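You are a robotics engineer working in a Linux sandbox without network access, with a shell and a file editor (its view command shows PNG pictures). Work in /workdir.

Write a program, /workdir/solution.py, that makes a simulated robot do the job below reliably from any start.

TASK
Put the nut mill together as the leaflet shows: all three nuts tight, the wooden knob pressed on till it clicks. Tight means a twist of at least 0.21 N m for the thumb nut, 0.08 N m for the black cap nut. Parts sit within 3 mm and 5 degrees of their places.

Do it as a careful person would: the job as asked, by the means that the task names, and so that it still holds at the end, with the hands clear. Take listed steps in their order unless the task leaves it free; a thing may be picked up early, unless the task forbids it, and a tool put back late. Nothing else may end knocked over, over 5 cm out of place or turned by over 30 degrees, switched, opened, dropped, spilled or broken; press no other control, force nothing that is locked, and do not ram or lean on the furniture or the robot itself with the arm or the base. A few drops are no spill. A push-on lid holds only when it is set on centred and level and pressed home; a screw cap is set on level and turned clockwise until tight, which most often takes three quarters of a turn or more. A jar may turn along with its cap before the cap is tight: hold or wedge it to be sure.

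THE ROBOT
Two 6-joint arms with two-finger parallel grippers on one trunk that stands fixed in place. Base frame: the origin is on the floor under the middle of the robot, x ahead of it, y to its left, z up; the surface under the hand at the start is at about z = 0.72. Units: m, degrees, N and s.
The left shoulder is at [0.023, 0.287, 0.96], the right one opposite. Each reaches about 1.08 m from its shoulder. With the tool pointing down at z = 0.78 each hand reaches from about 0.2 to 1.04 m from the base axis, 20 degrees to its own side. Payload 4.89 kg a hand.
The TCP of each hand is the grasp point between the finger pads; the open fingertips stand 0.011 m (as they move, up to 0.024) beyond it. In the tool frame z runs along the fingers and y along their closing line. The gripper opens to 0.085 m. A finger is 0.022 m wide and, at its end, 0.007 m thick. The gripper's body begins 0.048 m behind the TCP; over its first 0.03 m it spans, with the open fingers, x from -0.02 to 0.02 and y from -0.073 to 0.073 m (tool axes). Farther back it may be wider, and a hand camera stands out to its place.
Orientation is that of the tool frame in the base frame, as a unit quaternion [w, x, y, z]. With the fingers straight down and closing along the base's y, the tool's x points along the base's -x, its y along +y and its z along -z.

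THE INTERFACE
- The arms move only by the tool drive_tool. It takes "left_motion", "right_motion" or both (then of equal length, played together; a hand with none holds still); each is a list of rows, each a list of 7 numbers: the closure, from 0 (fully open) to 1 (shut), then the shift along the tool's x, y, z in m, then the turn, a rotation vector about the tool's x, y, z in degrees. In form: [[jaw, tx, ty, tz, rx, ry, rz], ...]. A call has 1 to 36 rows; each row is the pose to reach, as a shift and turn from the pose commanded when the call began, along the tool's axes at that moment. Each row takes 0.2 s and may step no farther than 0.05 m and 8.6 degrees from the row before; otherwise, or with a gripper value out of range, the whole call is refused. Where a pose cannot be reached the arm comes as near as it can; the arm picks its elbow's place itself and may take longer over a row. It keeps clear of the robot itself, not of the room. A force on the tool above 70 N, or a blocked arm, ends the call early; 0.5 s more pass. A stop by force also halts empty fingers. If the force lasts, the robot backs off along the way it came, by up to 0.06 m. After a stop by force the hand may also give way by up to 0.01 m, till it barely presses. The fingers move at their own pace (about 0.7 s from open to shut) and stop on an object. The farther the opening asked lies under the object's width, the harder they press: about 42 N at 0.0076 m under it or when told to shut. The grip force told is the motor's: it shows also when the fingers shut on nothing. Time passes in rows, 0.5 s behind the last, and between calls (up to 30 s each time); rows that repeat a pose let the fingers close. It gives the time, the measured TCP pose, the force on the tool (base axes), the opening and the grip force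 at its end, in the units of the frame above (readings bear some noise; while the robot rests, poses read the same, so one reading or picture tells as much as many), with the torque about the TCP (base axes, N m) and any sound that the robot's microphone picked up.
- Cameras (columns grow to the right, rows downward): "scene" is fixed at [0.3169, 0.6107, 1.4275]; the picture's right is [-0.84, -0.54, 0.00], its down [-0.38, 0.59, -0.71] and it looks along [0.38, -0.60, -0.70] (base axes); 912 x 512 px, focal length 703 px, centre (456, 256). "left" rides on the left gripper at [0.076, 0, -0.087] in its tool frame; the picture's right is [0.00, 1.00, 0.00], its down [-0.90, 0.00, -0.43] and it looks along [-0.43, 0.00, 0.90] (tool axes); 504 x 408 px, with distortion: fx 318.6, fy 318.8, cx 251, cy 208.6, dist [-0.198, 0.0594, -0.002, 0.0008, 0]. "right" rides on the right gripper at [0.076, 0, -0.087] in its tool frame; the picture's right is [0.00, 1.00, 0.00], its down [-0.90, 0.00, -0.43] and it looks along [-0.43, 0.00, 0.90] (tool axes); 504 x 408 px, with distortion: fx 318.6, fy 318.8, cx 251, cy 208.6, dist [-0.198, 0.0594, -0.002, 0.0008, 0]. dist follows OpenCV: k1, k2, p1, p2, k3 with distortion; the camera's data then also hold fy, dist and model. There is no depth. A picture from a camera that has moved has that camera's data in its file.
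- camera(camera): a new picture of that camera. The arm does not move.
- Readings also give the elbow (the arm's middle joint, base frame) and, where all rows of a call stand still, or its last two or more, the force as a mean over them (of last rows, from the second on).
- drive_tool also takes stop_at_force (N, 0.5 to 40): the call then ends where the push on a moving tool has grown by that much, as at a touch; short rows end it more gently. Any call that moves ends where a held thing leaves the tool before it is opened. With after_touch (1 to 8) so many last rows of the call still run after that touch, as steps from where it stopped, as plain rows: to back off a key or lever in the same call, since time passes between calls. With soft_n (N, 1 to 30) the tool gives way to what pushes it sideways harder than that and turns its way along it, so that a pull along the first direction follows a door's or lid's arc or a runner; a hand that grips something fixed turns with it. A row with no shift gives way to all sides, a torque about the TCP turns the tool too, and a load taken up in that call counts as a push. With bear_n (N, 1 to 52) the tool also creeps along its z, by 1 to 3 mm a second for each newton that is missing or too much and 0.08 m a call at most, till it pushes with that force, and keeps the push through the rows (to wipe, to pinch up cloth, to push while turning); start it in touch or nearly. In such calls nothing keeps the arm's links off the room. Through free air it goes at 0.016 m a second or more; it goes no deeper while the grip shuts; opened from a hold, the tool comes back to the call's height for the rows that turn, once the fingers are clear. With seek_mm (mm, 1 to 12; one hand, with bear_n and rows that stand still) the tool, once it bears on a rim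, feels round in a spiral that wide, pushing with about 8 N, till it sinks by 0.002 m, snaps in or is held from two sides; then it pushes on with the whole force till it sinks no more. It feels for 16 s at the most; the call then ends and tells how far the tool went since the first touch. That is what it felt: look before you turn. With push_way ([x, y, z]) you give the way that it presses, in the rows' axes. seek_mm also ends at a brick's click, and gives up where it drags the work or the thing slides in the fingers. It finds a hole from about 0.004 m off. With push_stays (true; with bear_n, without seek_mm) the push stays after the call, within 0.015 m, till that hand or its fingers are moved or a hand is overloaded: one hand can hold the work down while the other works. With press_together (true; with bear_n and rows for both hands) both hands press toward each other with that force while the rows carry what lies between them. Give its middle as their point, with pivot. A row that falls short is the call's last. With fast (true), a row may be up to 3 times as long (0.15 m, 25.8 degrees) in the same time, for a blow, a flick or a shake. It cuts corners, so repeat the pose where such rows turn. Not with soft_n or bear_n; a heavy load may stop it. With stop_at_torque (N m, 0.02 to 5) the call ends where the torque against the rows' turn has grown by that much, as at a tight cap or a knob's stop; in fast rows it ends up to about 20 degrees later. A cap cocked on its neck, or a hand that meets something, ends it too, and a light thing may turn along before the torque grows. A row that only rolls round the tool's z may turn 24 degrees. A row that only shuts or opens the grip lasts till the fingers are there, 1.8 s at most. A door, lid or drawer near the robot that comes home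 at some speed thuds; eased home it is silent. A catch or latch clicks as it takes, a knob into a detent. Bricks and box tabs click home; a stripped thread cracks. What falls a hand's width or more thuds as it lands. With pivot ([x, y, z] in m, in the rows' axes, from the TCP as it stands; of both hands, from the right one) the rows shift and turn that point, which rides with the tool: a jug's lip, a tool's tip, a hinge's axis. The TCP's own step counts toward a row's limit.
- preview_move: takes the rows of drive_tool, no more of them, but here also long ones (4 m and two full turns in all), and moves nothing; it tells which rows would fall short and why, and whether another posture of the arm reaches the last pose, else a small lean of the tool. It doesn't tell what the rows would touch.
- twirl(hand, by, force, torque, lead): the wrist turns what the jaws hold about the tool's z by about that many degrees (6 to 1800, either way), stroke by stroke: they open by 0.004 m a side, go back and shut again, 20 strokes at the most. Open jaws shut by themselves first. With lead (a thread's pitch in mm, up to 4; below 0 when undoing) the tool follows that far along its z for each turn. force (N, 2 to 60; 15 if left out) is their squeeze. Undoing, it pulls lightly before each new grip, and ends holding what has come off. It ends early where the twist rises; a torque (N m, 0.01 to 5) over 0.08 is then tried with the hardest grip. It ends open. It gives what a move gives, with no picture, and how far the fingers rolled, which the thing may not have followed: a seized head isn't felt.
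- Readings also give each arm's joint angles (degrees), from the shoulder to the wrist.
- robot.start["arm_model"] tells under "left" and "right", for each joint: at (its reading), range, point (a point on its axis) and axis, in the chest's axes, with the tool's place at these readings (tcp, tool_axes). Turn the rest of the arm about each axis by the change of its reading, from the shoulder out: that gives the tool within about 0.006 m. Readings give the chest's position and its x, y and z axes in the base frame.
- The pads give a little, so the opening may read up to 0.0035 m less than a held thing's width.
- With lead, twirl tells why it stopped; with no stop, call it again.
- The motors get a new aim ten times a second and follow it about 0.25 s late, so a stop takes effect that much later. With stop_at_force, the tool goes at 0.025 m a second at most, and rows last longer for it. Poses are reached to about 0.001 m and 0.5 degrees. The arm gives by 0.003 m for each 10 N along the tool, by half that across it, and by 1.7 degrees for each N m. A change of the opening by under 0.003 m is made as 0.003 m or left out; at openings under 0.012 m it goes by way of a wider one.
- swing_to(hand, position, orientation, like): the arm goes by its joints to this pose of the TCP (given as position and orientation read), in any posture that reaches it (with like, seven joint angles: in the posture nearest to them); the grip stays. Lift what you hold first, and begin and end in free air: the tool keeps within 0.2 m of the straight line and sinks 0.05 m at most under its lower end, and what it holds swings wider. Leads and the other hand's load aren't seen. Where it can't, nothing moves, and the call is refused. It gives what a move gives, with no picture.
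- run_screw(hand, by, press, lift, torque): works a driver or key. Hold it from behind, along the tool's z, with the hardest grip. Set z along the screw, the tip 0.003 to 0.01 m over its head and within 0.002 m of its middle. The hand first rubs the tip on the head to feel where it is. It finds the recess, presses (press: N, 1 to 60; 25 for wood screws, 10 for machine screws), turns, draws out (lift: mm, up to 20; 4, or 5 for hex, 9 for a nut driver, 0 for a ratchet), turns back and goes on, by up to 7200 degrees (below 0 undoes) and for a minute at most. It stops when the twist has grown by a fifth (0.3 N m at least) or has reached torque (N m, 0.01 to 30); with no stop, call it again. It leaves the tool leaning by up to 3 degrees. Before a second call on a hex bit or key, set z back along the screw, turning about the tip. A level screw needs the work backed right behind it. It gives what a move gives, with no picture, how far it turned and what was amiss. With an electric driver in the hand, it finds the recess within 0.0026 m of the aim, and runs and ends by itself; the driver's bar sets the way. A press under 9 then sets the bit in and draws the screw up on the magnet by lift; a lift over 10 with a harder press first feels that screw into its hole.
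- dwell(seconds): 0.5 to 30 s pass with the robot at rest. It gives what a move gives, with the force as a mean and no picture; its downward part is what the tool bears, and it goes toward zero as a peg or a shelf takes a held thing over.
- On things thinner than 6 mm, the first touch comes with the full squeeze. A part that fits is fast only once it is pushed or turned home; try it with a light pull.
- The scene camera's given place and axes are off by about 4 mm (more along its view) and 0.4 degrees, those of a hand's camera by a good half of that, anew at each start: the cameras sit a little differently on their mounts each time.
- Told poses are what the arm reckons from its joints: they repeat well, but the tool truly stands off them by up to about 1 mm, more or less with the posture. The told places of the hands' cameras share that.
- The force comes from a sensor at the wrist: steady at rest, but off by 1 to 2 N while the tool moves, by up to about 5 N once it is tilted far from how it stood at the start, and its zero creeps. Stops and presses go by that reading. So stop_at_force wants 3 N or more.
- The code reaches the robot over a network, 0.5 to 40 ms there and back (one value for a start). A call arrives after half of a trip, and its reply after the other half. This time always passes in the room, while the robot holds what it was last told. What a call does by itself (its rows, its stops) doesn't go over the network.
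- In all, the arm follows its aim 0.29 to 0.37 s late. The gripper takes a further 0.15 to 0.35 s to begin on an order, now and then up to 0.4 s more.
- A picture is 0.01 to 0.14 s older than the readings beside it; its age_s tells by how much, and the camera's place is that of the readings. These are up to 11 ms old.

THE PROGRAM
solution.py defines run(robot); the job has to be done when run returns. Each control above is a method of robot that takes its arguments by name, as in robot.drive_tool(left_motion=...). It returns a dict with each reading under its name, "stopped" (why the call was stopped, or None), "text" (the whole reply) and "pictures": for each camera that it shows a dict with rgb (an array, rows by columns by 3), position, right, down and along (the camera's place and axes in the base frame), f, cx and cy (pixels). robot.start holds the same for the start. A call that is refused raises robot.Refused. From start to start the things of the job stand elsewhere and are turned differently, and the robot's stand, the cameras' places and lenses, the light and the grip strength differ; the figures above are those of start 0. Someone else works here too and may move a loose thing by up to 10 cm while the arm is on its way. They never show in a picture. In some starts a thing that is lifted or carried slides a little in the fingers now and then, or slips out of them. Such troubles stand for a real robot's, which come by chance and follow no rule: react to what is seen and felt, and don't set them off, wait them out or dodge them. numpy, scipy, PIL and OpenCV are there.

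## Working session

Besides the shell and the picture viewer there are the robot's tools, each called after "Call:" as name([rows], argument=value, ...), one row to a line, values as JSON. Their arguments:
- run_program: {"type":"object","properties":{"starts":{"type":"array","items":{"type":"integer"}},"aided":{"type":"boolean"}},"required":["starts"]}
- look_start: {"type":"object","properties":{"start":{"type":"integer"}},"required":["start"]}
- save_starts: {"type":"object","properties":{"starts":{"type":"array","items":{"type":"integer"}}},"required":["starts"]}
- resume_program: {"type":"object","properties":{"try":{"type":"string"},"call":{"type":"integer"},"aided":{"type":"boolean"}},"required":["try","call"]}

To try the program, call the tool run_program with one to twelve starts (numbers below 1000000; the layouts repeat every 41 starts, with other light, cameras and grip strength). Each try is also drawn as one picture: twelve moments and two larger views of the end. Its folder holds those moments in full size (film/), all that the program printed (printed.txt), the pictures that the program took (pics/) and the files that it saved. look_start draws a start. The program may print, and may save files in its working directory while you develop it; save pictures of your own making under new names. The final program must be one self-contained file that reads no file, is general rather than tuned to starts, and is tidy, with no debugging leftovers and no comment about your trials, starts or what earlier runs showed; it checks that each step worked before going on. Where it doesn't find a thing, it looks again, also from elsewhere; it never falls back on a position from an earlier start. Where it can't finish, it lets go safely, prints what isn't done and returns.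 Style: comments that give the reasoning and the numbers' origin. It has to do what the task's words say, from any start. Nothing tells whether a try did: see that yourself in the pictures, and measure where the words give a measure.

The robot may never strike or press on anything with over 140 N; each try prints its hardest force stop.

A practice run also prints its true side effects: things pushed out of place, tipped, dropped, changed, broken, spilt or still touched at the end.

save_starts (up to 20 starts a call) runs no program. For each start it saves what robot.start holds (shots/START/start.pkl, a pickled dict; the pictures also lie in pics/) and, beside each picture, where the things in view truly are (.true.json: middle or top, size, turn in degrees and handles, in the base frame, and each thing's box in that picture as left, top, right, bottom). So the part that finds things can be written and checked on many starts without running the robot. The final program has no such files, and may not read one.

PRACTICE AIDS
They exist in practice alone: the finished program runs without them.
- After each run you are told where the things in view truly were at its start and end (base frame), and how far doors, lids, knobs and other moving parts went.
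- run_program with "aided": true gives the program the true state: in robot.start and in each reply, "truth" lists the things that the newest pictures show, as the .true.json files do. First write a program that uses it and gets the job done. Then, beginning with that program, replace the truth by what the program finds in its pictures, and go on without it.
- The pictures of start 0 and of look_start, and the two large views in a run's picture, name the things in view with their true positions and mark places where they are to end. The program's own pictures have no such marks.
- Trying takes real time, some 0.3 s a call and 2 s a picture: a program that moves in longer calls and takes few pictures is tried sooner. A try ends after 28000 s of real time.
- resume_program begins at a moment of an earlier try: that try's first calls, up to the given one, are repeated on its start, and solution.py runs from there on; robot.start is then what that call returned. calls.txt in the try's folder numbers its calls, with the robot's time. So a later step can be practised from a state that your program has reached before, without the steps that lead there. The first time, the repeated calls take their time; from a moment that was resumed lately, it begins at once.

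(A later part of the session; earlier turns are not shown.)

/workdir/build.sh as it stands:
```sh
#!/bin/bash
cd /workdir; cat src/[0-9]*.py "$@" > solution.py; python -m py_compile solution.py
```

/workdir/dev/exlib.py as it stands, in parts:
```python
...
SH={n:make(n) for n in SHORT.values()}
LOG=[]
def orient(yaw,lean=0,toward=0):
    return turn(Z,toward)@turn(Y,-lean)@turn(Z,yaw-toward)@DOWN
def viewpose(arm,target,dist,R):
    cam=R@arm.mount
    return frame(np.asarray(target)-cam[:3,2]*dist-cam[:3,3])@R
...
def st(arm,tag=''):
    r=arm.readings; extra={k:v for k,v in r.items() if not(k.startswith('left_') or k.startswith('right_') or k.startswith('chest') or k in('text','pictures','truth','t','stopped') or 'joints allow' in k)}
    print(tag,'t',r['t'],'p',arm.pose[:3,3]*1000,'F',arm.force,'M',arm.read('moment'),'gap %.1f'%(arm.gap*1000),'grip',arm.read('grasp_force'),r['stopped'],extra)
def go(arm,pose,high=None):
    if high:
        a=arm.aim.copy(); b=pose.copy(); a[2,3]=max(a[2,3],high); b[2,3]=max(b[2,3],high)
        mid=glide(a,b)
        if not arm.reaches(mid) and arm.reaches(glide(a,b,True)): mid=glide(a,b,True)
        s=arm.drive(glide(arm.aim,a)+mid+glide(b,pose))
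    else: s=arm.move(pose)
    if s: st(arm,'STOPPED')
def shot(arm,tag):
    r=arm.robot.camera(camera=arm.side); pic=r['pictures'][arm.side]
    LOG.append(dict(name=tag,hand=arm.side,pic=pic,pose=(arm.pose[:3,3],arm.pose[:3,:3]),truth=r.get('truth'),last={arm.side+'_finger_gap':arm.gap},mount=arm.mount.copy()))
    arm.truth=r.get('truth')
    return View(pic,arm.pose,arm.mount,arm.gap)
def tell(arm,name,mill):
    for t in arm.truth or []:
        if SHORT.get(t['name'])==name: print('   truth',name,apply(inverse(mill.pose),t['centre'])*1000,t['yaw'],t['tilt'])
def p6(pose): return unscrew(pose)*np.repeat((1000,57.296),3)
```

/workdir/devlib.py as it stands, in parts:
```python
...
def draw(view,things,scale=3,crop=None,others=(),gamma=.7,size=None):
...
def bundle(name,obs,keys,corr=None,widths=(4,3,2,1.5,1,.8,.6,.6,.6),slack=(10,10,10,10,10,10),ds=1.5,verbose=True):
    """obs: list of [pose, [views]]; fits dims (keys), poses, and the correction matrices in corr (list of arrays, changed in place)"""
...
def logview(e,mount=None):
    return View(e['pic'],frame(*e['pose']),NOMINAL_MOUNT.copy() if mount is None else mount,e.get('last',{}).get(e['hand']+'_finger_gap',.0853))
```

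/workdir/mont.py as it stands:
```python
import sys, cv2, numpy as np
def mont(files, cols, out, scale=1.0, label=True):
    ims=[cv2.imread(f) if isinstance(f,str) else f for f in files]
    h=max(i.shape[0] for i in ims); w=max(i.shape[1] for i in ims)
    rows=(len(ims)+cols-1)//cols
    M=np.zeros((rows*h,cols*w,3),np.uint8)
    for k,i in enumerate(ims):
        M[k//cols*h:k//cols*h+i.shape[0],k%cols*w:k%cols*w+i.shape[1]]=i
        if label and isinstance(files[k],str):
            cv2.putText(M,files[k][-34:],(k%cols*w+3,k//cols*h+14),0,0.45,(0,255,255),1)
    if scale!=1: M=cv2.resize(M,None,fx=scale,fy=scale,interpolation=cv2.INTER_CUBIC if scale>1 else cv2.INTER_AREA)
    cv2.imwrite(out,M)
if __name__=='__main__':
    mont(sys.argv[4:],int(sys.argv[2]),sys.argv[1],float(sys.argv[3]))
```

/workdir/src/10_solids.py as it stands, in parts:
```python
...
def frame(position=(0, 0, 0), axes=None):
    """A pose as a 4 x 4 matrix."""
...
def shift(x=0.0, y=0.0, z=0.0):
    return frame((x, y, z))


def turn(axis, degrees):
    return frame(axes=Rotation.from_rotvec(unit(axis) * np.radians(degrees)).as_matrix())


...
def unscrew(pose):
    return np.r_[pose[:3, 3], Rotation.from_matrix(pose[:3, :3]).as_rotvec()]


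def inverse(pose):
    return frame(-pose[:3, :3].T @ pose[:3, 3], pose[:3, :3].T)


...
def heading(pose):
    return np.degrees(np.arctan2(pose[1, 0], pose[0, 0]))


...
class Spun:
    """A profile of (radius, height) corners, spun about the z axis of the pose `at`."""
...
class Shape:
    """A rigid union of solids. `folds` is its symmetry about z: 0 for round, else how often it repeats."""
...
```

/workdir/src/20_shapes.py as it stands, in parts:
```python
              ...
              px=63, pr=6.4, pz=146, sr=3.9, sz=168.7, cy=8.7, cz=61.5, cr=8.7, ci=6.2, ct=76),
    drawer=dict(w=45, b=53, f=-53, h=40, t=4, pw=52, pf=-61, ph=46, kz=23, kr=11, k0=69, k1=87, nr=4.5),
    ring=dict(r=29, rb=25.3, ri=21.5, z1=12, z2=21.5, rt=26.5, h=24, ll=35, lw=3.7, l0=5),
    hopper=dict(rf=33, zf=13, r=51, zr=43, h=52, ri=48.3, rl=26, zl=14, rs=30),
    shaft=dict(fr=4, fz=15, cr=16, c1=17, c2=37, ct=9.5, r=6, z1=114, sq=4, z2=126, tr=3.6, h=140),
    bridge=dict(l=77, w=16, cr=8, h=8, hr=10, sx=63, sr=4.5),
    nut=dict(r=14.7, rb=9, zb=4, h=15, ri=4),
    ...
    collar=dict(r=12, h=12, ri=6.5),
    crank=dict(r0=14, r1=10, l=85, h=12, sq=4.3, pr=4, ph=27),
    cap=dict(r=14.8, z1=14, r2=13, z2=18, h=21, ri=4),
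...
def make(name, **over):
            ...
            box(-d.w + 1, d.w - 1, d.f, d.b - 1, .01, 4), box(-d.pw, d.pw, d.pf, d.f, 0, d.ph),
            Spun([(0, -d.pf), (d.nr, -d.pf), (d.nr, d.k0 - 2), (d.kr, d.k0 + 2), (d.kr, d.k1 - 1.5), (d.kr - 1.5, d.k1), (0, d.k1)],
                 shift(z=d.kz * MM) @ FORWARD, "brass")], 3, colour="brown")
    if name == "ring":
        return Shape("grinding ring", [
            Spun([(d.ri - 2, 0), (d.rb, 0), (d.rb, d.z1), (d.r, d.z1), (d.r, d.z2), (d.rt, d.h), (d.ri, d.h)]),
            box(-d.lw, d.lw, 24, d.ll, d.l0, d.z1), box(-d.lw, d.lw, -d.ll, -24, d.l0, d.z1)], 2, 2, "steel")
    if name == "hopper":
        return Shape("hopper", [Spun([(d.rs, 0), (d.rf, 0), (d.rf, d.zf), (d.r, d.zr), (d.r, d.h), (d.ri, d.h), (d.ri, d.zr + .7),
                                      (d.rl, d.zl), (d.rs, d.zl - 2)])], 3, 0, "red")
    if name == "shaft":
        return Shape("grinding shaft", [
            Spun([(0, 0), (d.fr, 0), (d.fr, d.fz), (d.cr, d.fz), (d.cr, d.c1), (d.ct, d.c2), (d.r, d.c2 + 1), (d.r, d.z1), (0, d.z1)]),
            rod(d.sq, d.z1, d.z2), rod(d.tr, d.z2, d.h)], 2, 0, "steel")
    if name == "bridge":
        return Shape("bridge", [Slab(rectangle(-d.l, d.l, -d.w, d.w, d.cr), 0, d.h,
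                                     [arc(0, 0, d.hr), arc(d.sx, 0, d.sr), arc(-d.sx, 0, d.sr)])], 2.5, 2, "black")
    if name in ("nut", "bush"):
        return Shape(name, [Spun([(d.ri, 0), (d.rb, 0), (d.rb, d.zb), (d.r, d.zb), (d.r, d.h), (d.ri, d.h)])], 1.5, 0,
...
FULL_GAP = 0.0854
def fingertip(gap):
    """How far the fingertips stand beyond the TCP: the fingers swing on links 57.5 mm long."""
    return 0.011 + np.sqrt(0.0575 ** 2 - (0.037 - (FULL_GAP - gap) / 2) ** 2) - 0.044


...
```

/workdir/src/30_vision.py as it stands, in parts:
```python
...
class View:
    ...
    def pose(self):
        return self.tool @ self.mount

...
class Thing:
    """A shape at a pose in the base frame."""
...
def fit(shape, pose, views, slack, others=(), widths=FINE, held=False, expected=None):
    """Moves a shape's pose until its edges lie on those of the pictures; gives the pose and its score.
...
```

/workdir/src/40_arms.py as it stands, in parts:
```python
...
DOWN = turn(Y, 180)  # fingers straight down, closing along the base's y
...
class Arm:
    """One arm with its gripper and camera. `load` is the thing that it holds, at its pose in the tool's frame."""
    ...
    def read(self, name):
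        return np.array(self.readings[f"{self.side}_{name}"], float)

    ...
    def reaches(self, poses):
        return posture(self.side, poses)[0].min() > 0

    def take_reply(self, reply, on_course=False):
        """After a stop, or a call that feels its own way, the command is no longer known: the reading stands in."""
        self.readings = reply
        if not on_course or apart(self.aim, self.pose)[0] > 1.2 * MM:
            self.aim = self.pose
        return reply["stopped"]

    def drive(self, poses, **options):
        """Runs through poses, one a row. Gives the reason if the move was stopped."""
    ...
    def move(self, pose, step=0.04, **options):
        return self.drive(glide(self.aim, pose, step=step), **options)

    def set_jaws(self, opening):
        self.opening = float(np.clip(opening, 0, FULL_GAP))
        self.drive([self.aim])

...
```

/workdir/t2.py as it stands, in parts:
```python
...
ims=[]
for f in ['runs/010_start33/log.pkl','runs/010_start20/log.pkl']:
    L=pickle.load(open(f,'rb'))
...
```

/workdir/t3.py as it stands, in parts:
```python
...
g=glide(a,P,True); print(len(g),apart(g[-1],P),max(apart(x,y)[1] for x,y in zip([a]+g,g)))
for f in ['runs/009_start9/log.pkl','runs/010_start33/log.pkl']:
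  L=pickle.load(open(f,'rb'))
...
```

```bash
cd /workdir && cat >> dev/exlib.py <<'EOF'
def restore(robot,path):
    S=pickle.load(open(path,'rb')); L,R=Arm(robot,'left'),Arm(robot,'right')
    for a in(L,R): a.mount[:]=S['mounts'][a.side]; a.mill=Thing(SH['mill'],S['mills'][a.side]); a.opening=S.get('open',{}).get(a.side,FULL_GAP)
    T={n:Thing(SH[n.rstrip('2')],p) for n,p in S['T'].items()}
    return L,R,T
def store(L,R,T):
    pickle.dump(dict(T={n:t.pose for n,t in T.items()},mills={a.side:a.mill.pose for a in(L,R)},mounts={a.side:a.mount for a in(L,R)},open={a.side:a.opening for a in(L,R)}),open('state.pkl','wb'))
def topgrasp(tipz,width,yaw,at=(0,0)):
    return shift(at[0],at[1],tipz+fingertip(width))@turn(Z,yaw)@DOWN
def pick(arm,th,G,width,extra=.02,high=.93,lift=.93):
    P=th.pose@G; arm.opening=min(FULL_GAP,width+extra)
    go(arm,P@shift(z=-.05),high); s=arm.move(P,stop_at_force=10)
    arm.set_jaws(0); st(arm,'gripped '+th.shape.name)
    arm.load=Thing(th.shape,inverse(arm.pose)@th.pose)
    up=arm.aim.copy(); up[2,3]=lift; arm.move(up); inhand(arm)
def inhand(arm,v=None):
    v=v or shot(arm,'held '+arm.load.shape.name); old=arm.load.pose
    arm.load.pose,sc=fit(arm.load.shape,old,[v],(1.5,1.5,1.5,3,3,3),held=True)
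    print('  in hand',p6(inverse(old)@arm.load.pose),'at',arm.load.pose[:3,3]*1000,'score %.2f'%sc)
    return v
def hover(arm,target,h,high=.99):
    go(arm,shift(z=h)@target@inverse(arm.load.pose),high)
def lower(arm,target,over=.002,f=8):
    s=arm.move(shift(z=-over)@target@inverse(arm.load.pose),stop_at_force=f)
    st(arm,'lowered'); print('  part vs target',p6(inverse(target)@arm.pose@arm.load.pose))
def release(arm,width,extra=.012,up=.05):
    arm.set_jaws(width+extra); arm.move(arm.aim@shift(z=-up)); arm.load=None
def check(arm,th,others=(),yaws=(0,60),d=.2):
    vs=[]
    for yaw in yaws:
        P=viewpose(arm,th.middle,d,orient(yaw,15,yaw)); arm.opening=FULL_GAP
        if arm.reaches(P): go(arm,P,1.0); vs.append(shot(arm,'set '+th.shape.name))
    th.pose,sc=fit(th.shape,th.pose,vs,(4,4,4,4,4,4),others); print('check',th.shape.name,p6(inverse(arm.mill.pose)@th.pose),'%.2f'%sc); tell(arm,th.shape.name,arm.mill)
def run(robot):
    try: main(robot)
    finally: pickle.dump(LOG,open('log.pkl','wb'))
PARK={'left':frame((.5,.42,1.02))@DOWN,'right':frame((.5,-.42,1.02))@DOWN}
EOF
cat > dev/ex4.py <<'EOF'

def main(robot):
    L,R,T=restore(robot,'/workdir/runs/012_start5/state.pkl'); M=L.mill.pose
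    d=T['drawer']; pick(L,d,topgrasp(.034,.008,180,(0,-.057)),.008,lift=.86)
    tgt=M@shift(0,-.0068,.010)
    print('drawer yaw',heading(d.pose))
    out=tgt@shift(0,-.125,.002)
    side=out@inverse(L.load.pose); side[2,3]=.86; side[1,3]=L.aim[1,3]; go(L,side)
    hover(L,out,0,.86); v=inhand(L); L.mill.pose,sc=fit(L.mill.shape,M,[v],(1,1,1,.3,.3,.3),[Thing(L.load.shape,L.pose@L.load.pose)]); print('mill',p6(inverse(M)@L.mill.pose),sc); L.mill.pose=M
    L.move(tgt@shift(0,-.025,.0015)@inverse(L.load.pose),stop_at_force=5); st(L,'slid'); print(p6(inverse(tgt)@L.pose@L.load.pose))
    release(L,.008,.010,.06)
    P=M@shift(0,-.135,.025+.0243)@turn(Z,180)@DOWN; L.opening=0; go(L,P,.84)
    L.move(M@shift(0,.045,0)@inverse(M)@P,stop_at_force=4); st(L,'pushed'); print(p6(inverse(M)@L.pose))
    L.move(P); d.pose=tgt; check(L,d,[L.mill],(0,-40),.25)
    r=T['ring']; pick(L,r,topgrasp(.0145,.058,90+90),.058)
    tgt=M@shift(z=.080)@turn(Z,180); hover(L,tgt,.03); inhand(L); lower(L,tgt); release(L,.058); r.pose=tgt; check(L,r,[L.mill])
    h=T['hopper']; h.pose=h.pose@turn(Z,-heading(h.pose)+90); pick(L,h,topgrasp(.043,.0025,-90,(.0497,0))@turn(Z,0),.0025)
    tgt=frame((M@shift(z=.092))[:3,3])@turn(Z,0); tgt=tgt@turn(Z,180) if False else tgt
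    tgt=frame(tgt[:3,3])@turn(Z,90+90); hover(L,tgt,.025); inhand(L); lower(L,tgt); release(L,.0025); h.pose=tgt; check(L,h,[L.mill])
    s=T['shaft']; s.pose=s.pose@turn(Z,-heading(s.pose)); pick(L,s,topgrasp(.095,.012,0),.012,high=.95,lift=1.0)
    tgt=frame((M@shift(z=.0615))[:3,3]); hover(L,tgt,.05,1.02); inhand(L); lower(L,tgt); release(L,.012,.012,.07); s.pose=tgt; check(L,s,[L.mill,h],(0,-60,-100))
    go(L,PARK['left'],1.02); store(L,R,T)
EOF
./build.sh dev/exlib.py dev/ex4.py; tail -3 runs/012_start5/calls.txt | cut -c1-200
```

```text
95 231.4 s camera
96 235.7 s drive_tool
97 240.0 s drive_tool
```

Call:
resume_program(try="012_start5", call=97, aided=true)

```text
start 5: the program ran to its end; ended at 362 s after 63 calls; force stops 0; side effects: mill drawer on the floor; picture: runs/013_start5/film.png
truly, at the start (base frame, m): mill body middle [0.698, -0.132, 0.805], turned -91.0 degrees; catch drawer middle [0.763, 0.044, 0.751], turned -86.0 degrees; grinding ring middle [0.602, 0.289, 0.737], turned 172.0 degrees; red hopper middle [0.792, 0.219, 0.754], turned 39.0 degrees; grinding shaft middle [0.641, 0.15, 0.798], turned -87.0 degrees; black bridge middle [0.794, -0.462, 0.74], turned -93.0 degrees; white bush middle [0.705, -0.339, 0.737], turned 105.0 degrees; blue collar middle [0.744, -0.555, 0.734], turned 164.0 degrees; mill crank middle [0.663, -0.509, 0.748], turned 179.0 degrees; thumb nut middle [0.811, -0.33, 0.735], turned 63.0 degrees; thumb nut middle [0.656, -0.566, 0.733], turned 75.0 degrees; black cap nut middle [0.733, -0.45, 0.738], turned -125.0 degrees; wooden knob middle [0.725, -0.248, 0.733], turned 80.0 degrees; hopper board middle [0.708, 0.138, 0.731], turned -87.0 degrees; mill parts board middle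 [0.724, -0.414, 0.728], turned -93.0 degrees
truly, at the end (base frame, m): mill body middle [0.699, -0.132, 0.805], turned -91.0 degrees; grinding ring middle [0.699, -0.131, 0.812], turned 89.0 degrees; red hopper middle [0.698, -0.131, 0.838], turned 131.0 degrees; grinding shaft middle [0.699, -0.132, 0.851], turned -86.0 degrees; black bridge middle [0.794, -0.462, 0.74], turned -93.0 degrees; white bush middle [0.705, -0.339, 0.737], turned 105.0 degrees; blue collar middle [0.744, -0.555, 0.734], turned 164.0 degrees; mill crank middle [0.663, -0.509, 0.748], turned 179.0 degrees; thumb nut middle [0.811, -0.33, 0.735], turned 63.0 degrees; thumb nut middle [0.656, -0.566, 0.733], turned 75.0 degrees; black cap nut middle [0.733, -0.45, 0.738], turned -125.0 degrees; wooden knob middle [0.725, -0.248, 0.733], turned 80.0 degrees; mill parts board middle [0.724, -0.414, 0.728], turned -93.0 degrees
07    0.13]
pushed t 263.1 p [ 593.  -129.5  771.6] F [-0.5  0.2  0.2] M [-0.06 -0.07  0.  ] gap 0.0 grip 21.3 stopped in row 2 (left hand): the force on the tool changed by as much as was asked; the commanded pose now lies on the row's line, as far along as the tool got {'stopped in row 2 (left hand)': "the force on the tool changed by as much as was asked; the commanded pose now lies on the row's line, as far along as the tool got"}
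[  -0.18 -105.11   50.52 -179.59    0.4     0.08]
check drawer [ -0.01 -10.14   6.01  -4.32  -0.2    0.01] 0.31
   truth drawer [-371.45  225.45 -697.26] 3.0 0
gripped grinding ring t 282.1 p [599.2 291.7 761.1] F [ 0.2 -0.1  1.1] M [ 0.    0.05 -0.02] gap 58.1 grip 28.6 None {}
  in hand [ 0.19  1.29  0.35  2.39  1.79 -0.02] at [-0.43 -0.75 34.08] score 0.56
  in hand [ 0.17  0.07  0.22 -1.38  1.03  0.13] at [-0.26 -0.82 33.87] score 0.50
lowered t 291.0 p [ 699.4 -132.2  836.6] F [0.6 0.6 0. ] M [-0.11 -0.04 -0.01] gap 57.7 grip 28.7 stopped in row 1 (left hand): the force on the tool changed by as much as was asked; the commanded pose now lies on the row's line, as far along as the tool got {'stopped in row 1 (left hand)': "the force on the tool changed by as much as was asked; the commanded pose now lies on the row's line, as far along as the tool got"}
  part vs target [ 0.11 -1.54  1.83 -1.09  0.12  0.23]
check grinding ring [   0.33    1.98   80.64   -0.46    1.19 -178.93] 0.57
gripped hopper t 311.0 p [792.9 268.5 794.9] F [-0.7 -0.1  0.2] M [ 0.   -0.02 -0.04] gap 3.9 grip 25.7 None {}
  in hand [ 1.23  1.07  0.66  1.22 -0.93  0.  ] at [  0.39 -48.25  65.69] score 0.22
  in hand [0.01 2.22 0.01 2.66 0.6  0.  ] at [  2.61 -48.26  65.66] score 0.26
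lowered t 318.8 p [ 648.6 -132.2  878.9] F [-0.6  1.   4.1] M [-0.14  0.05 -0.03] gap 3.9 grip 25.5 None {}
  part vs target [ 0.49  1.16  0.87  0.34  0.21 -0.38]
check hopper [ -0.98  -0.46  90.97  -0.53  -0.7  -88.84] 0.43
   truth hopper [  0.06  -0.21 117.08] 131.0 0
gripped grinding shaft t 337.7 p [640.3 150.6 847.6] F [0.1 0.3 0.5] M [-0.04  0.04  0.01] gap 12.1 grip 28.6 None {}
  in hand [ 1.9   0.14  0.55 -0.09 -0.57 -0.05] at [ -2.15   0.2  118.74] score 0.51
  in hand [ 0.67 -0.06  0.54  0.   -0.55 -0.05] at [ -2.81   0.14 118.2 ] score 0.42
lowered t 345.2 p [ 697.9 -130.9  900.8] F [0.1 0.6 3.7] M [-0.03  0.06  0.01] gap 12.1 grip 28.9 None {}
  part vs target [ 0.22 -0.25  0.15 -0.24  0.05 -0.1 ]
check grinding shaft [-0.08  0.59 61.18  0.26 -0.05 90.8 ] 0.43
```

```bash
cd /workdir && head -12 runs/013_start5/printed.txt | cut -c1-260; sed -i "s/r\['stopped'\],extra)/(r['stopped'] or '')[:90],{k:v for k,v in extra.items() if not k.startswith('stopped')})/" dev/exlib.py; ls runs/013_start5/pics/*.png | head -5; python mont.py v/a.png 4 0.75 $(ls runs/013_start5/pics/*left.png | tail -n +1 | head -16)
```

```text
gripped drawer t 249.0 p [720.9  42.2 788.3] F [0.  0.2 2.1] M [-0.04 -0.02  0.01] gap 8.2 grip 28.8 None {}
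  in hand [-0.39  0.59  1.12  0.1   0.07  0.09] at [  0.54 -57.38  58.26] score 0.59
drawer yaw -86.04941678157455
  in hand [ 0.08  0.15 -0.07  0.12 -0.11 -0.09] at [  0.62 -57.53  58.33] score 0.56
mill [ 0.26  0.48  0.46  0.   -0.06  0.06] 0.3088237356687919
slid t 256.2 p [ 512.1 -128.4  790.8] F [-0.2  0.5 -1.4] M [-0.07  0.11 -0.01] gap 8.2 grip 28.7 stopped in row 1 (left hand): the force on the tool changed by as much as was asked; the commanded pose now lies on the row's line, as far along as the tool got {'
[  -0.07 -122.04    0.94   -0.06    0.07    0.13]
pushed t 263.1 p [ 593.  -129.5  771.6] F [-0.5  0.2  0.2] M [-0.06 -0.07  0.  ] gap 0.0 grip 21.3 stopped in row 2 (left hand): the force on the tool changed by as much as was asked; the commanded pose now lies on the row's line, as far along as the tool got 
[  -0.18 -105.11   50.52 -179.59    0.4     0.08]
check drawer [ -0.01 -10.14   6.01  -4.32  -0.2    0.01] 0.31
   truth drawer [-371.45  225.45 -697.26] 3.0 0
gripped grinding ring t 282.1 p [599.2 291.7 761.1] F [ 0.2 -0.1  1.1] M [ 0.    0.05 -0.02] gap 58.1 grip 28.6 None {}
runs/013_start5/pics/129_left.png
runs/013_start5/pics/132_left.png
runs/013_start5/pics/141_left.png
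runs/013_start5/pics/144_left.png
runs/013_start5/pics/149_left.png
```

View /workdir/v/a.png

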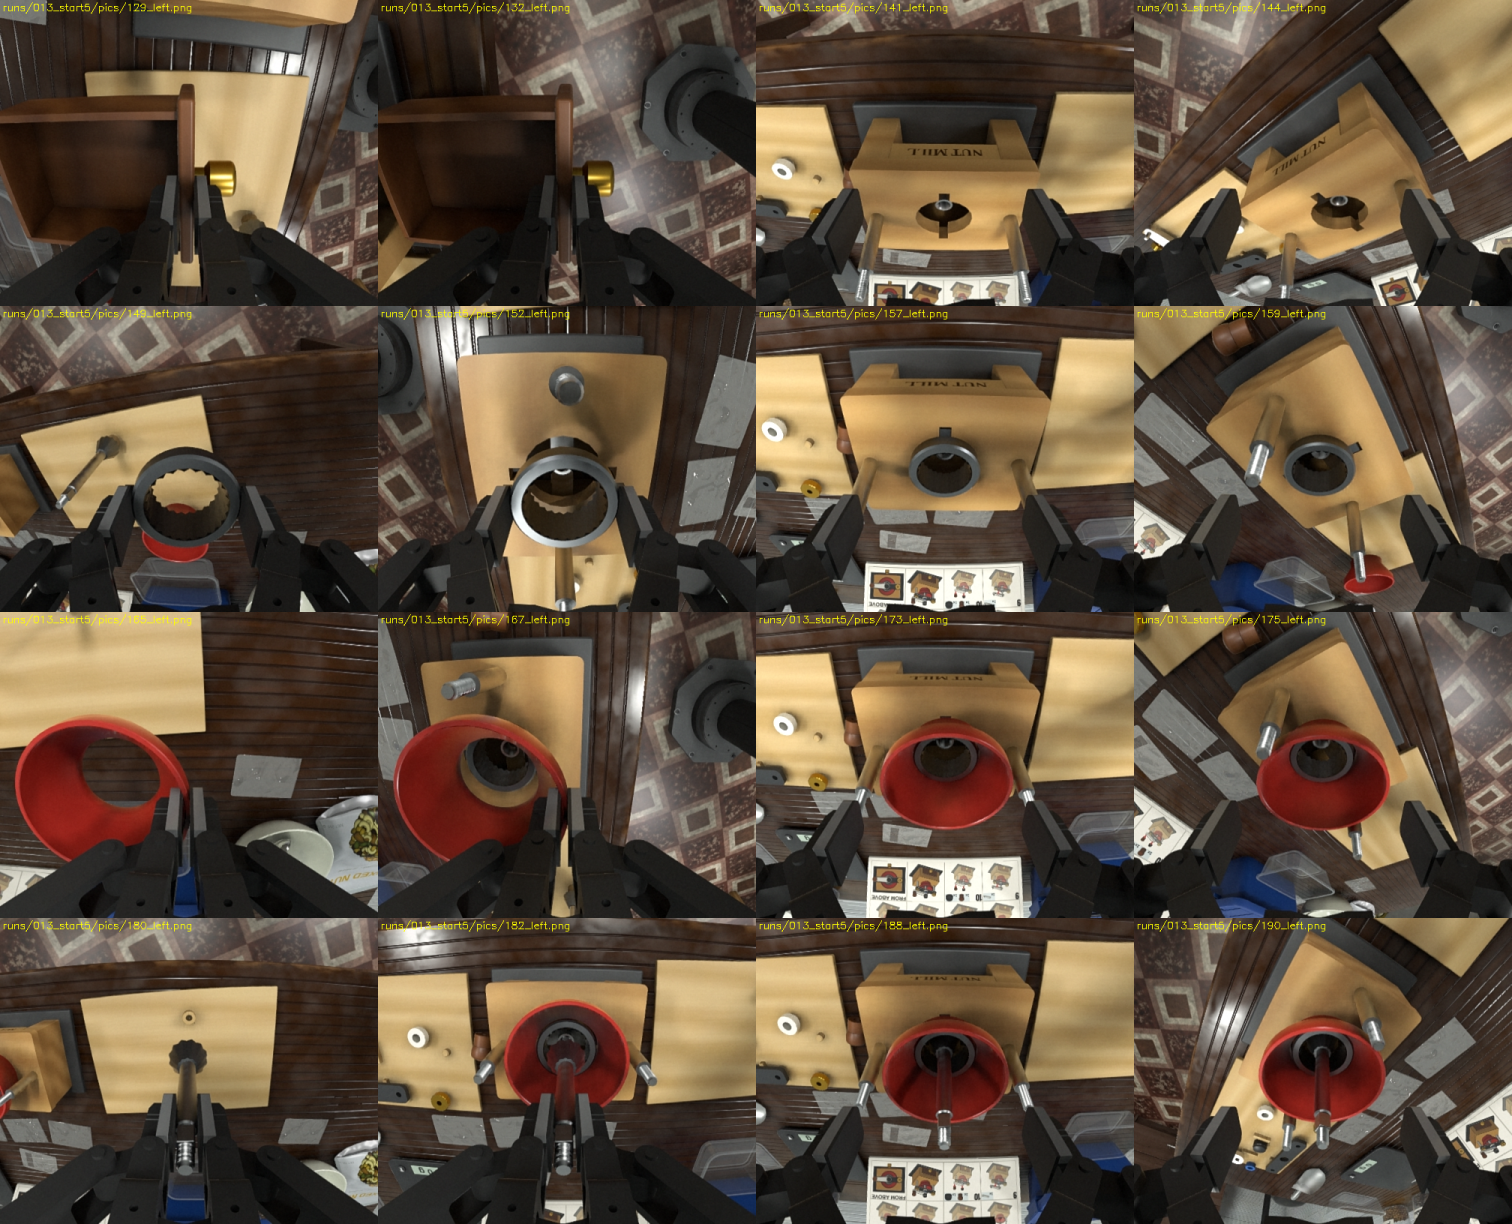

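```bash
cd /workdir && cat > t4.py <<'EOF'
from devlib import *
S=pickle.load(open('runs/012_start5/state.pkl','rb'))
A=pickle.load(open('runs/012_start5/log.pkl','rb')); B=pickle.load(open('runs/013_start5/log.pkl','rb'))
SHORT={'white bush':'bush','blue collar':'collar','thumb nut':'nut','black cap nut':'cap','mill crank':'crank','grinding ring':'ring','red hopper':'hopper','catch drawer':'drawer'}
H=pickle.load(open('runs/010_start33/log.pkl','rb'))+pickle.load(open('runs/010_start20/log.pkl','rb'))
KEYS=dict(drawer='w b f h t pf ph kz kr k0 k1',ring='rb ri z1 z2 rt lw l0',hopper='rf zf zr ri rl zl rs',shaft='cr c1 c2 ct z1 sq z2 tr',bridge='cr hr sx sr w l',nut='r rb zb ri',bush='r rb zb ri h',collar='ri',crank='r1 h sq pr l',cap='r z1 r2 z2 ri')
ims=[]
for n in sys.argv[1:]:
    sh=make(n)
    obs=[[S['T'][n].copy(),[logview(e,e['mount']) for e in A if e['name']==n]]]
    for i,e in enumerate(H):
        if i%3 and SHORT[e['name']]==n:
            t=[x for x in e['truth'] if x['name']==e['name']][0]; v=logview(e)
            obs.append([fit(sh,frame(t['centre'])@turn(Z,t['yaw'])@frame(-sh.middle),[v],(3,3,3,3,3,3),widths=(6,4,3,2,1.5,1,.8))[0],[v]])
    sh=bundle(n,obs,KEYS[n].split(),widths=(2,1.5,1,.8,.6,.6,.6),slack=(3,3,3,3,3,3))
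    print(unscrew(obs[0][0])*np.repeat((1000,57.3),3))
    for v in obs[0][1]:
        crop=sh.radius*2.3/np.linalg.norm(v.pose[:3,3]-obs[0][0][:3,3])*318
        ims.append(draw(v,[Thing(sh,obs[0][0])],8 if crop<150 else 4,crop=crop,size=500,gamma=.6))
mont(ims,3,'v/a.png')
EOF
python t4.py drawer ring hopper
```

```text
drawer w=45.02(0.03) b=54.17(0.32) f=-54.38(0.32) h=40.53(0.11) t=4.09(0.05) pf=-61.59(0.32) ph=45.31(0.07) kz=24.52(0.07) kr=10.73(0.04) k0=68.92(0.32) k1=86.06(0.32) med|r|=0.25
[778.93  45.37 729.08  -0.09  -0.03 -86.08]
ring rb=24.38(0.07) ri=22.20(0.03) z1=11.87(0.06) z2=22.31(0.07) rt=27.58(0.04) lw=4.07(0.08) l0=4.16(0.09) med|r|=0.33
[602.88 287.07 726.28  -9.53  16.46 170.  ]
hopper rf=33.38(0.06) zf=12.73(0.19) zr=40.81(0.09) ri=47.61(0.04) rl=27.04(0.08) zl=14.56(0.15) rs=31.95(0.09) med|r|=0.51
[791.53 219.56 728.42   0.12   0.59  38.7 ]
```

View /workdir/v/a.png

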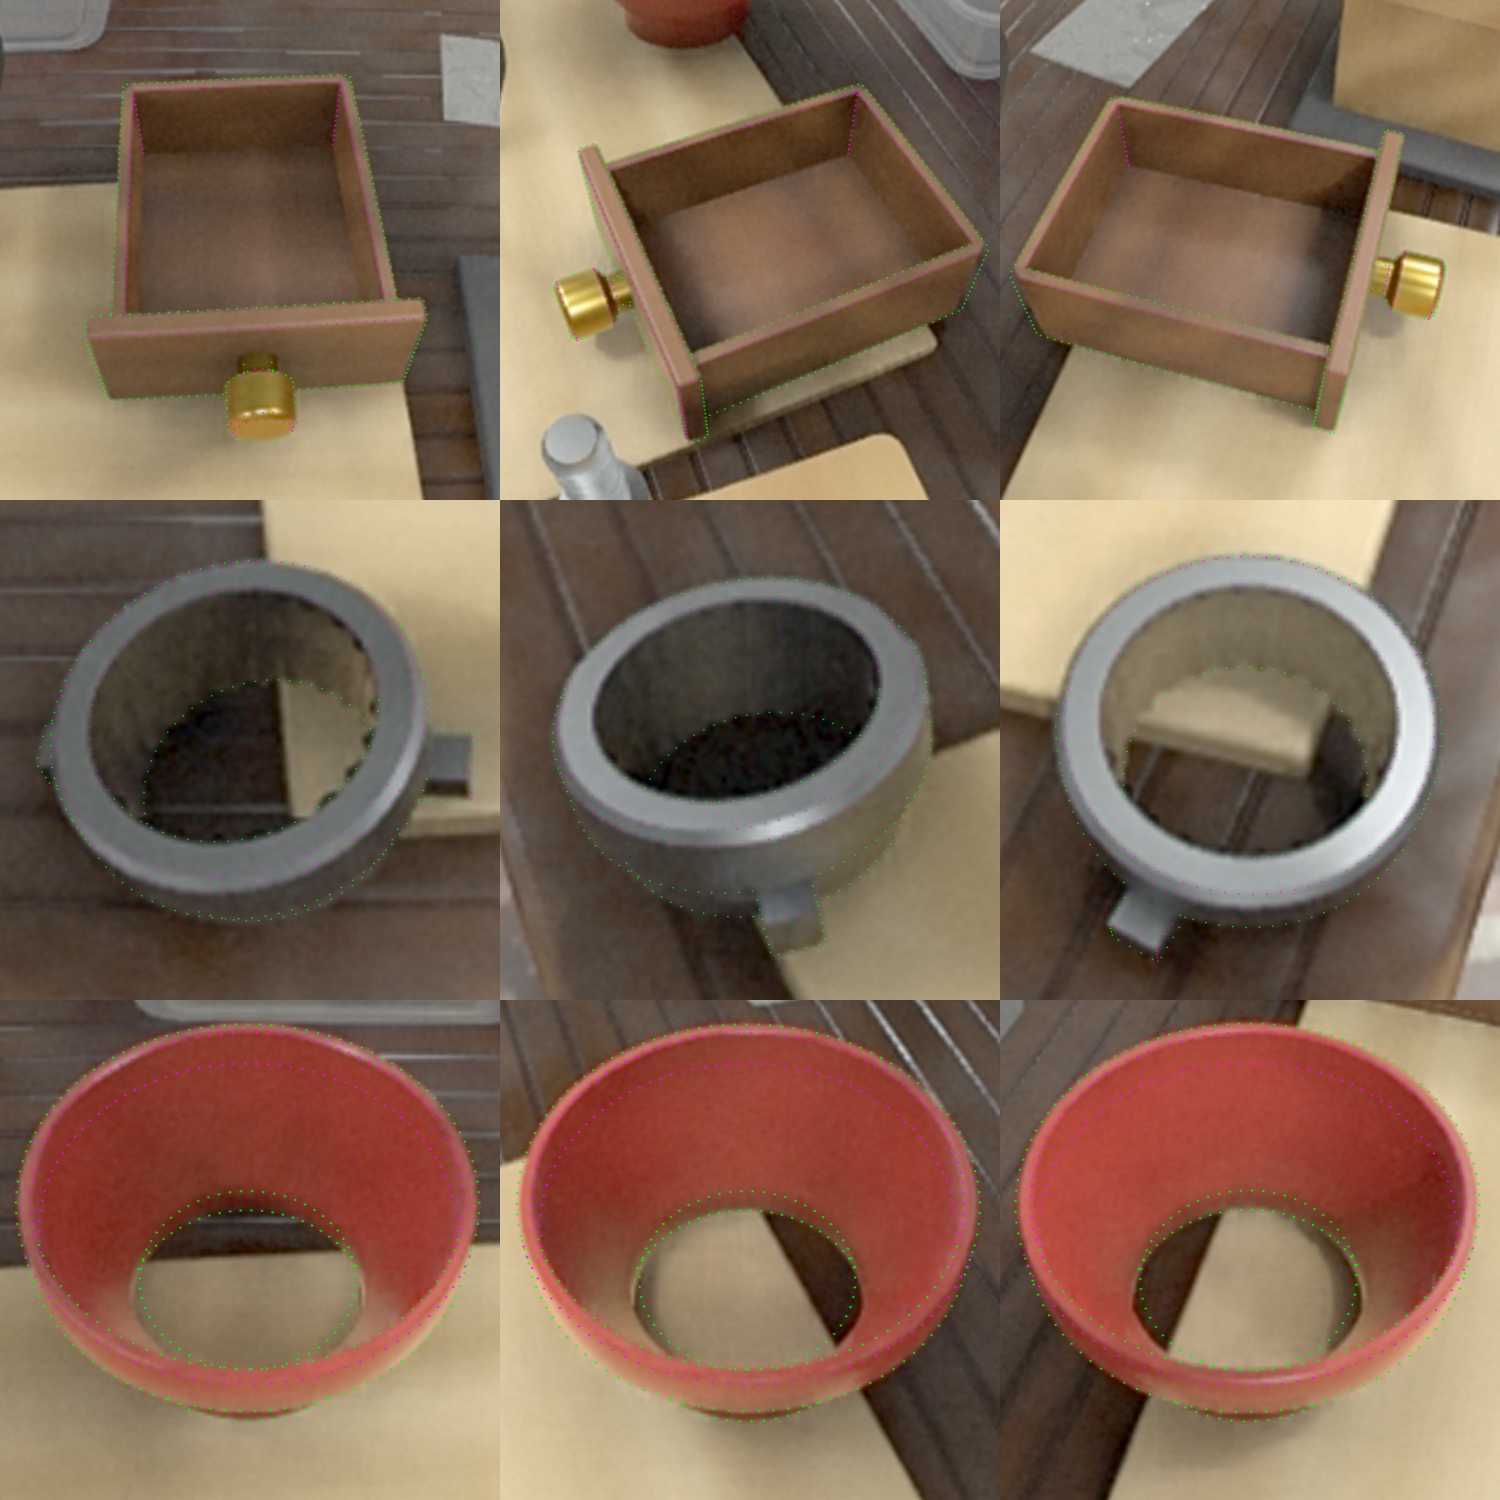

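```bash
cd /workdir && python - <<'EOF'
s=open('src/20_shapes.py').read()
s=s.replace("drawer=dict(w=45, b=53, f=-53, h=40, t=4, pw=52, pf=-61, ph=46, kz=23, kr=11, k0=69, k1=87, nr=4.5)","drawer=dict(w=45, b=54, f=-54.3, h=40.6, t=4, pw=51.8, pf=-61.8, ph=45.5, kz=24.5, kr=10.8, k0=69, k1=86, nr=5.5)")
s=s.replace("ring=dict(r=29, rb=25.3, ri=21.5, z1=12, z2=21.5, rt=26.5, h=24, ll=35, lw=3.7, l0=5)","ring=dict(r=29, rb=24.5, ri=22.2, z1=12, z2=22.3, rt=27.5, h=24, ll=35, lw=4, l0=4.2)")
s=s.replace("hopper=dict(rf=33, zf=13, r=51, zr=43, h=52, ri=48.3, rl=26, zl=14, rs=30)","hopper=dict(rf=33, zf=13, r=50.8, zr=41.5, h=51.7, ri=47.8, rs=30.3)")
a=s.index('        return Shape("hopper"'); b=s.index('    if name == "shaft"')
s=s[:a]+'''        return Shape("hopper", [Spun([(d.rs, 0), (d.rf, 0), (d.rf, d.zf - 2), (d.rf + 1.2, d.zf + 2), (d.r - 1.2, d.zr - 2), (d.r, d.zr + 2), (d.r, d.h - 1.2), (d.r - .5, d.h - .3),
                                      ((d.r + d.ri) / 2, d.h), (d.ri + .5, d.h - .3), (d.ri, d.h - 1.2), (d.ri, d.zr + 2.5), (d.ri - 1.2, d.zr - 1.5), (d.rs + 1.2, d.zf + 2.5), (d.rs, d.zf - 1.5)])], 3, 0, "red")
'''+s[b:]
open('src/20_shapes.py','w').write(s)
s=open('t4.py').read().replace("hopper='rf zf zr ri rl zl rs'","hopper='rf zf zr ri r h rs'")
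open('t4.py','w').write(s)
EOF
python t4.py hopper shaft bridge crank; python -c "
import cv2
i=cv2.imread('v/a.png'); cv2.imwrite('v/a.png',cv2.resize(i,None,fx=.8,fy=.8,interpolation=cv2.INTER_AREA))"
```

```text
hopper rf=33.51(0.06) zf=13.81(0.20) zr=38.77(0.14) ri=47.44(0.03) r=50.50(0.03) h=52.59(0.09) rs=29.84(0.07) med|r|=0.43
[791.69 219.63 729.12   0.05   0.25  38.77]
shaft cr=15.60(0.09) c1=18.12(0.48) c2=37.54(0.33) ct=8.17(0.11) z1=112.23(0.35) sq=4.97(0.09) z2=125.30(0.38) tr=3.75(0.10) med|r|=0.33
[640.7  150.25 730.67  -0.04  -0.1  -87.24]
bridge cr=9.11(0.21) hr=9.82(0.06) sx=63.00(0.08) sr=4.54(0.06) w=15.96(0.03) l=76.91(0.06) med|r|=0.16
[ 793.37 -462.24  736.3    -0.11   -0.06  -92.73]
crank r1=10.04(0.04) h=12.01(0.06) sq=4.49(0.07) pr=3.80(0.05) l=84.83(0.10) med|r|=0.16
[ 703.82 -513.43  739.17   -8.17   21.65  176.44]
```

View /workdir/v/a.png

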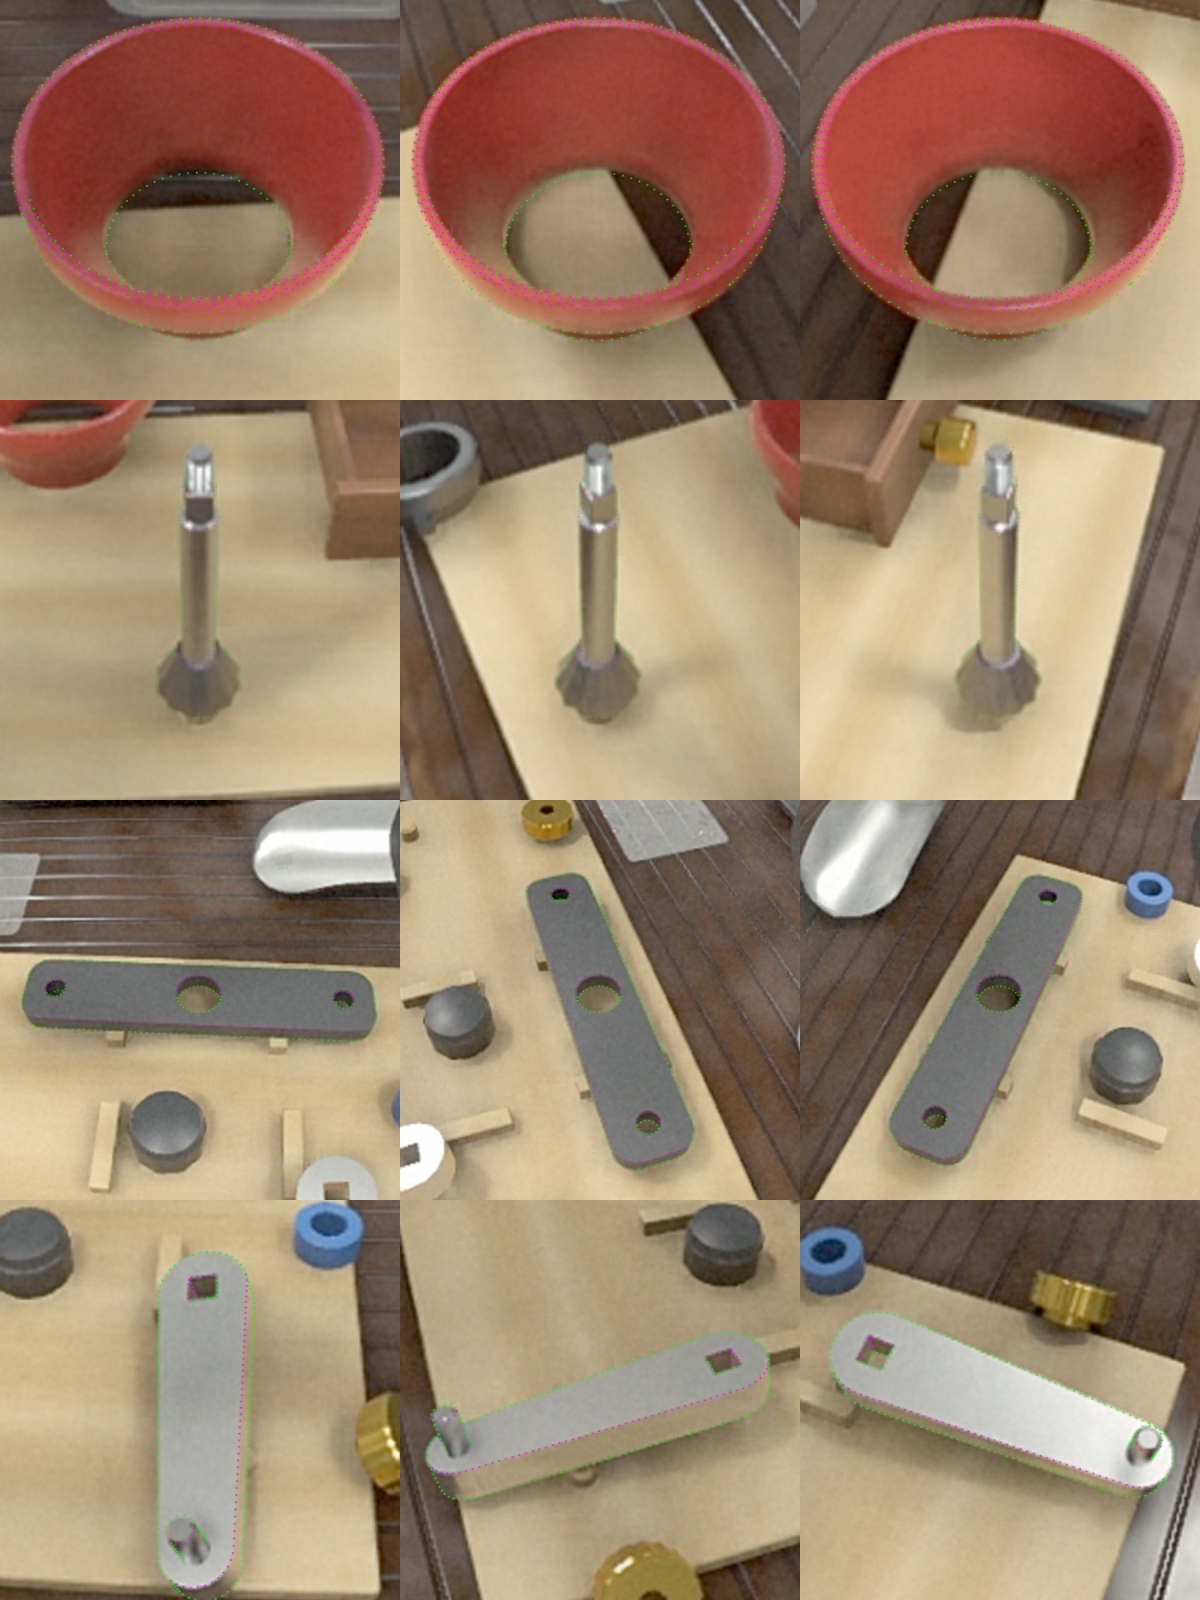

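```bash
cd /workdir && python t4.py nut bush collar cap; python - <<'EOF'
s=open('src/20_shapes.py').read()
s=s.replace("hopper=dict(rf=33, zf=13, r=50.8, zr=41.5, h=51.7, ri=47.8, rs=30.3)","hopper=dict(rf=33.4, zf=13.5, r=50.6, zr=39.5, h=52.2, ri=47.5, rs=30)")
s=s.replace("cr=16, c1=17, c2=37, ct=9.5, r=6, z1=114, sq=4, z2=126, tr=3.6","cr=15.7, c1=18, c2=39, ct=8.2, r=6, z1=114.5, sq=4.9, z2=127, tr=3.75")
s=s.replace("cr=8, h=8, hr=10, sx=63","cr=9, h=8, hr=9.85, sx=63").replace("sq=4.3, pr=4","sq=4.5, pr=3.9")
open('src/20_shapes.py','w').write(s)
EOF
cat > dev/ex5.py <<'EOF'

def seek(arm,target,n=10,mm=4):
    r=arm.robot.drive_tool(**{arm.side+'_motion':[[1-arm.opening/FULL_GAP,0,0,0,0,0,0]]*3},bear_n=n,seek_mm=mm); arm.take_reply(r); st(arm,'seek'); print('  part vs target',p6(inverse(target)@arm.pose@arm.load.pose))
def bear(arm,target,n=10,rows=5):
    arm.drive([arm.aim]*rows,bear_n=n); st(arm,'bear'); print('  part vs target',p6(inverse(target)@arm.pose@arm.load.pose))
def yawed(th,yaw): th.pose=th.pose@turn(Z,yaw-heading(th.pose)); return th
def main(robot):
    L,R,T=restore(robot,'/workdir/runs/013_start5/state.pkl'); M=R.mill.pose
    b=T['bridge']; pick(R,b,topgrasp(.0005,.032,180),.032,high=.9,lift=.9)
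    tgt=M@shift(z=.146); hover(R,tgt,.065); inhand(R); lower(R,tgt); release(R,.032,up=.07); b.pose=tgt; check(R,b,[R.mill],(0,))
    n=yawed(T['nut'],0); pick(R,n,topgrasp(.005,.03,0),.03,high=.9,lift=.9)
    tgt=frame((M@shift(.063,0,.154))[:3,3]); hover(R,tgt,.025); inhand(R); lower(R,tgt,0,6)
    for k in range(2):
        r=robot.twirl(hand='right',by=1800,force=15,torque=.3,lead=1.25); R.take_reply(r); st(R,'twirl'); print(r['text'][:300].split('t: ')[0]); print('  part vs target',p6(inverse(tgt)@R.pose@R.load.pose))
        if r['stopped']: break
    R.opening=R.gap
    release(R,.03); n.pose=tgt; check(R,n,[],(0,60))
    u=yawed(T['bush'],0); pick(R,u,topgrasp(.009,.027,0),.027,high=.9,lift=.9)
    tgt=frame((M@shift(0,0,.1465))[:3,3])@turn(Z,90); hover(R,tgt,.065); inhand(R); lower(R,tgt); release(R,.027,up=.06); u.pose=tgt; check(R,u,[],(0,))
    u=yawed(T['collar'],0); pick(R,u,topgrasp(.002,.024,0),.024,high=.9,lift=.9)
    tgt=frame((M@shift(0,0,.164))[:3,3])@turn(Z,90); hover(R,tgt,.047); inhand(R); lower(R,tgt); release(R,.024,up=.06); u.pose=tgt; check(R,u,[],(0,60),.15)
    tell(R,'shaft',R.mill); store(L,R,T)
EOF
./build.sh dev/exlib.py dev/ex5.py; tail -1 runs/013_start5/calls.txt
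```

```text
nut r=14.78(0.03) rb=8.44(0.12) zb=4.42(0.08) ri=3.84(0.08) med|r|=0.41
[ 810.83 -330.1   727.7    -0.23    0.31   63.11]
bush r=13.85(0.03) rb=9.45(0.06) zb=7.20(0.08) ri=6.17(0.05) h=17.21(0.10) med|r|=0.18
[ 705.13 -338.97  728.55   -0.1     0.18  104.53]
collar ri=6.53(0.04) med|r|=0.29
[ 744.3  -554.92  728.27   -1.23   -0.54  164.66]
cap r=14.71(0.03) z1=12.31(0.07) r2=12.87(0.04) z2=17.31(0.09) ri=3.21(0.26) med|r|=0.35
[ 733.15 -450.3   729.06    0.96   -0.4  -124.56]
160 362.2 s drive_tool
```

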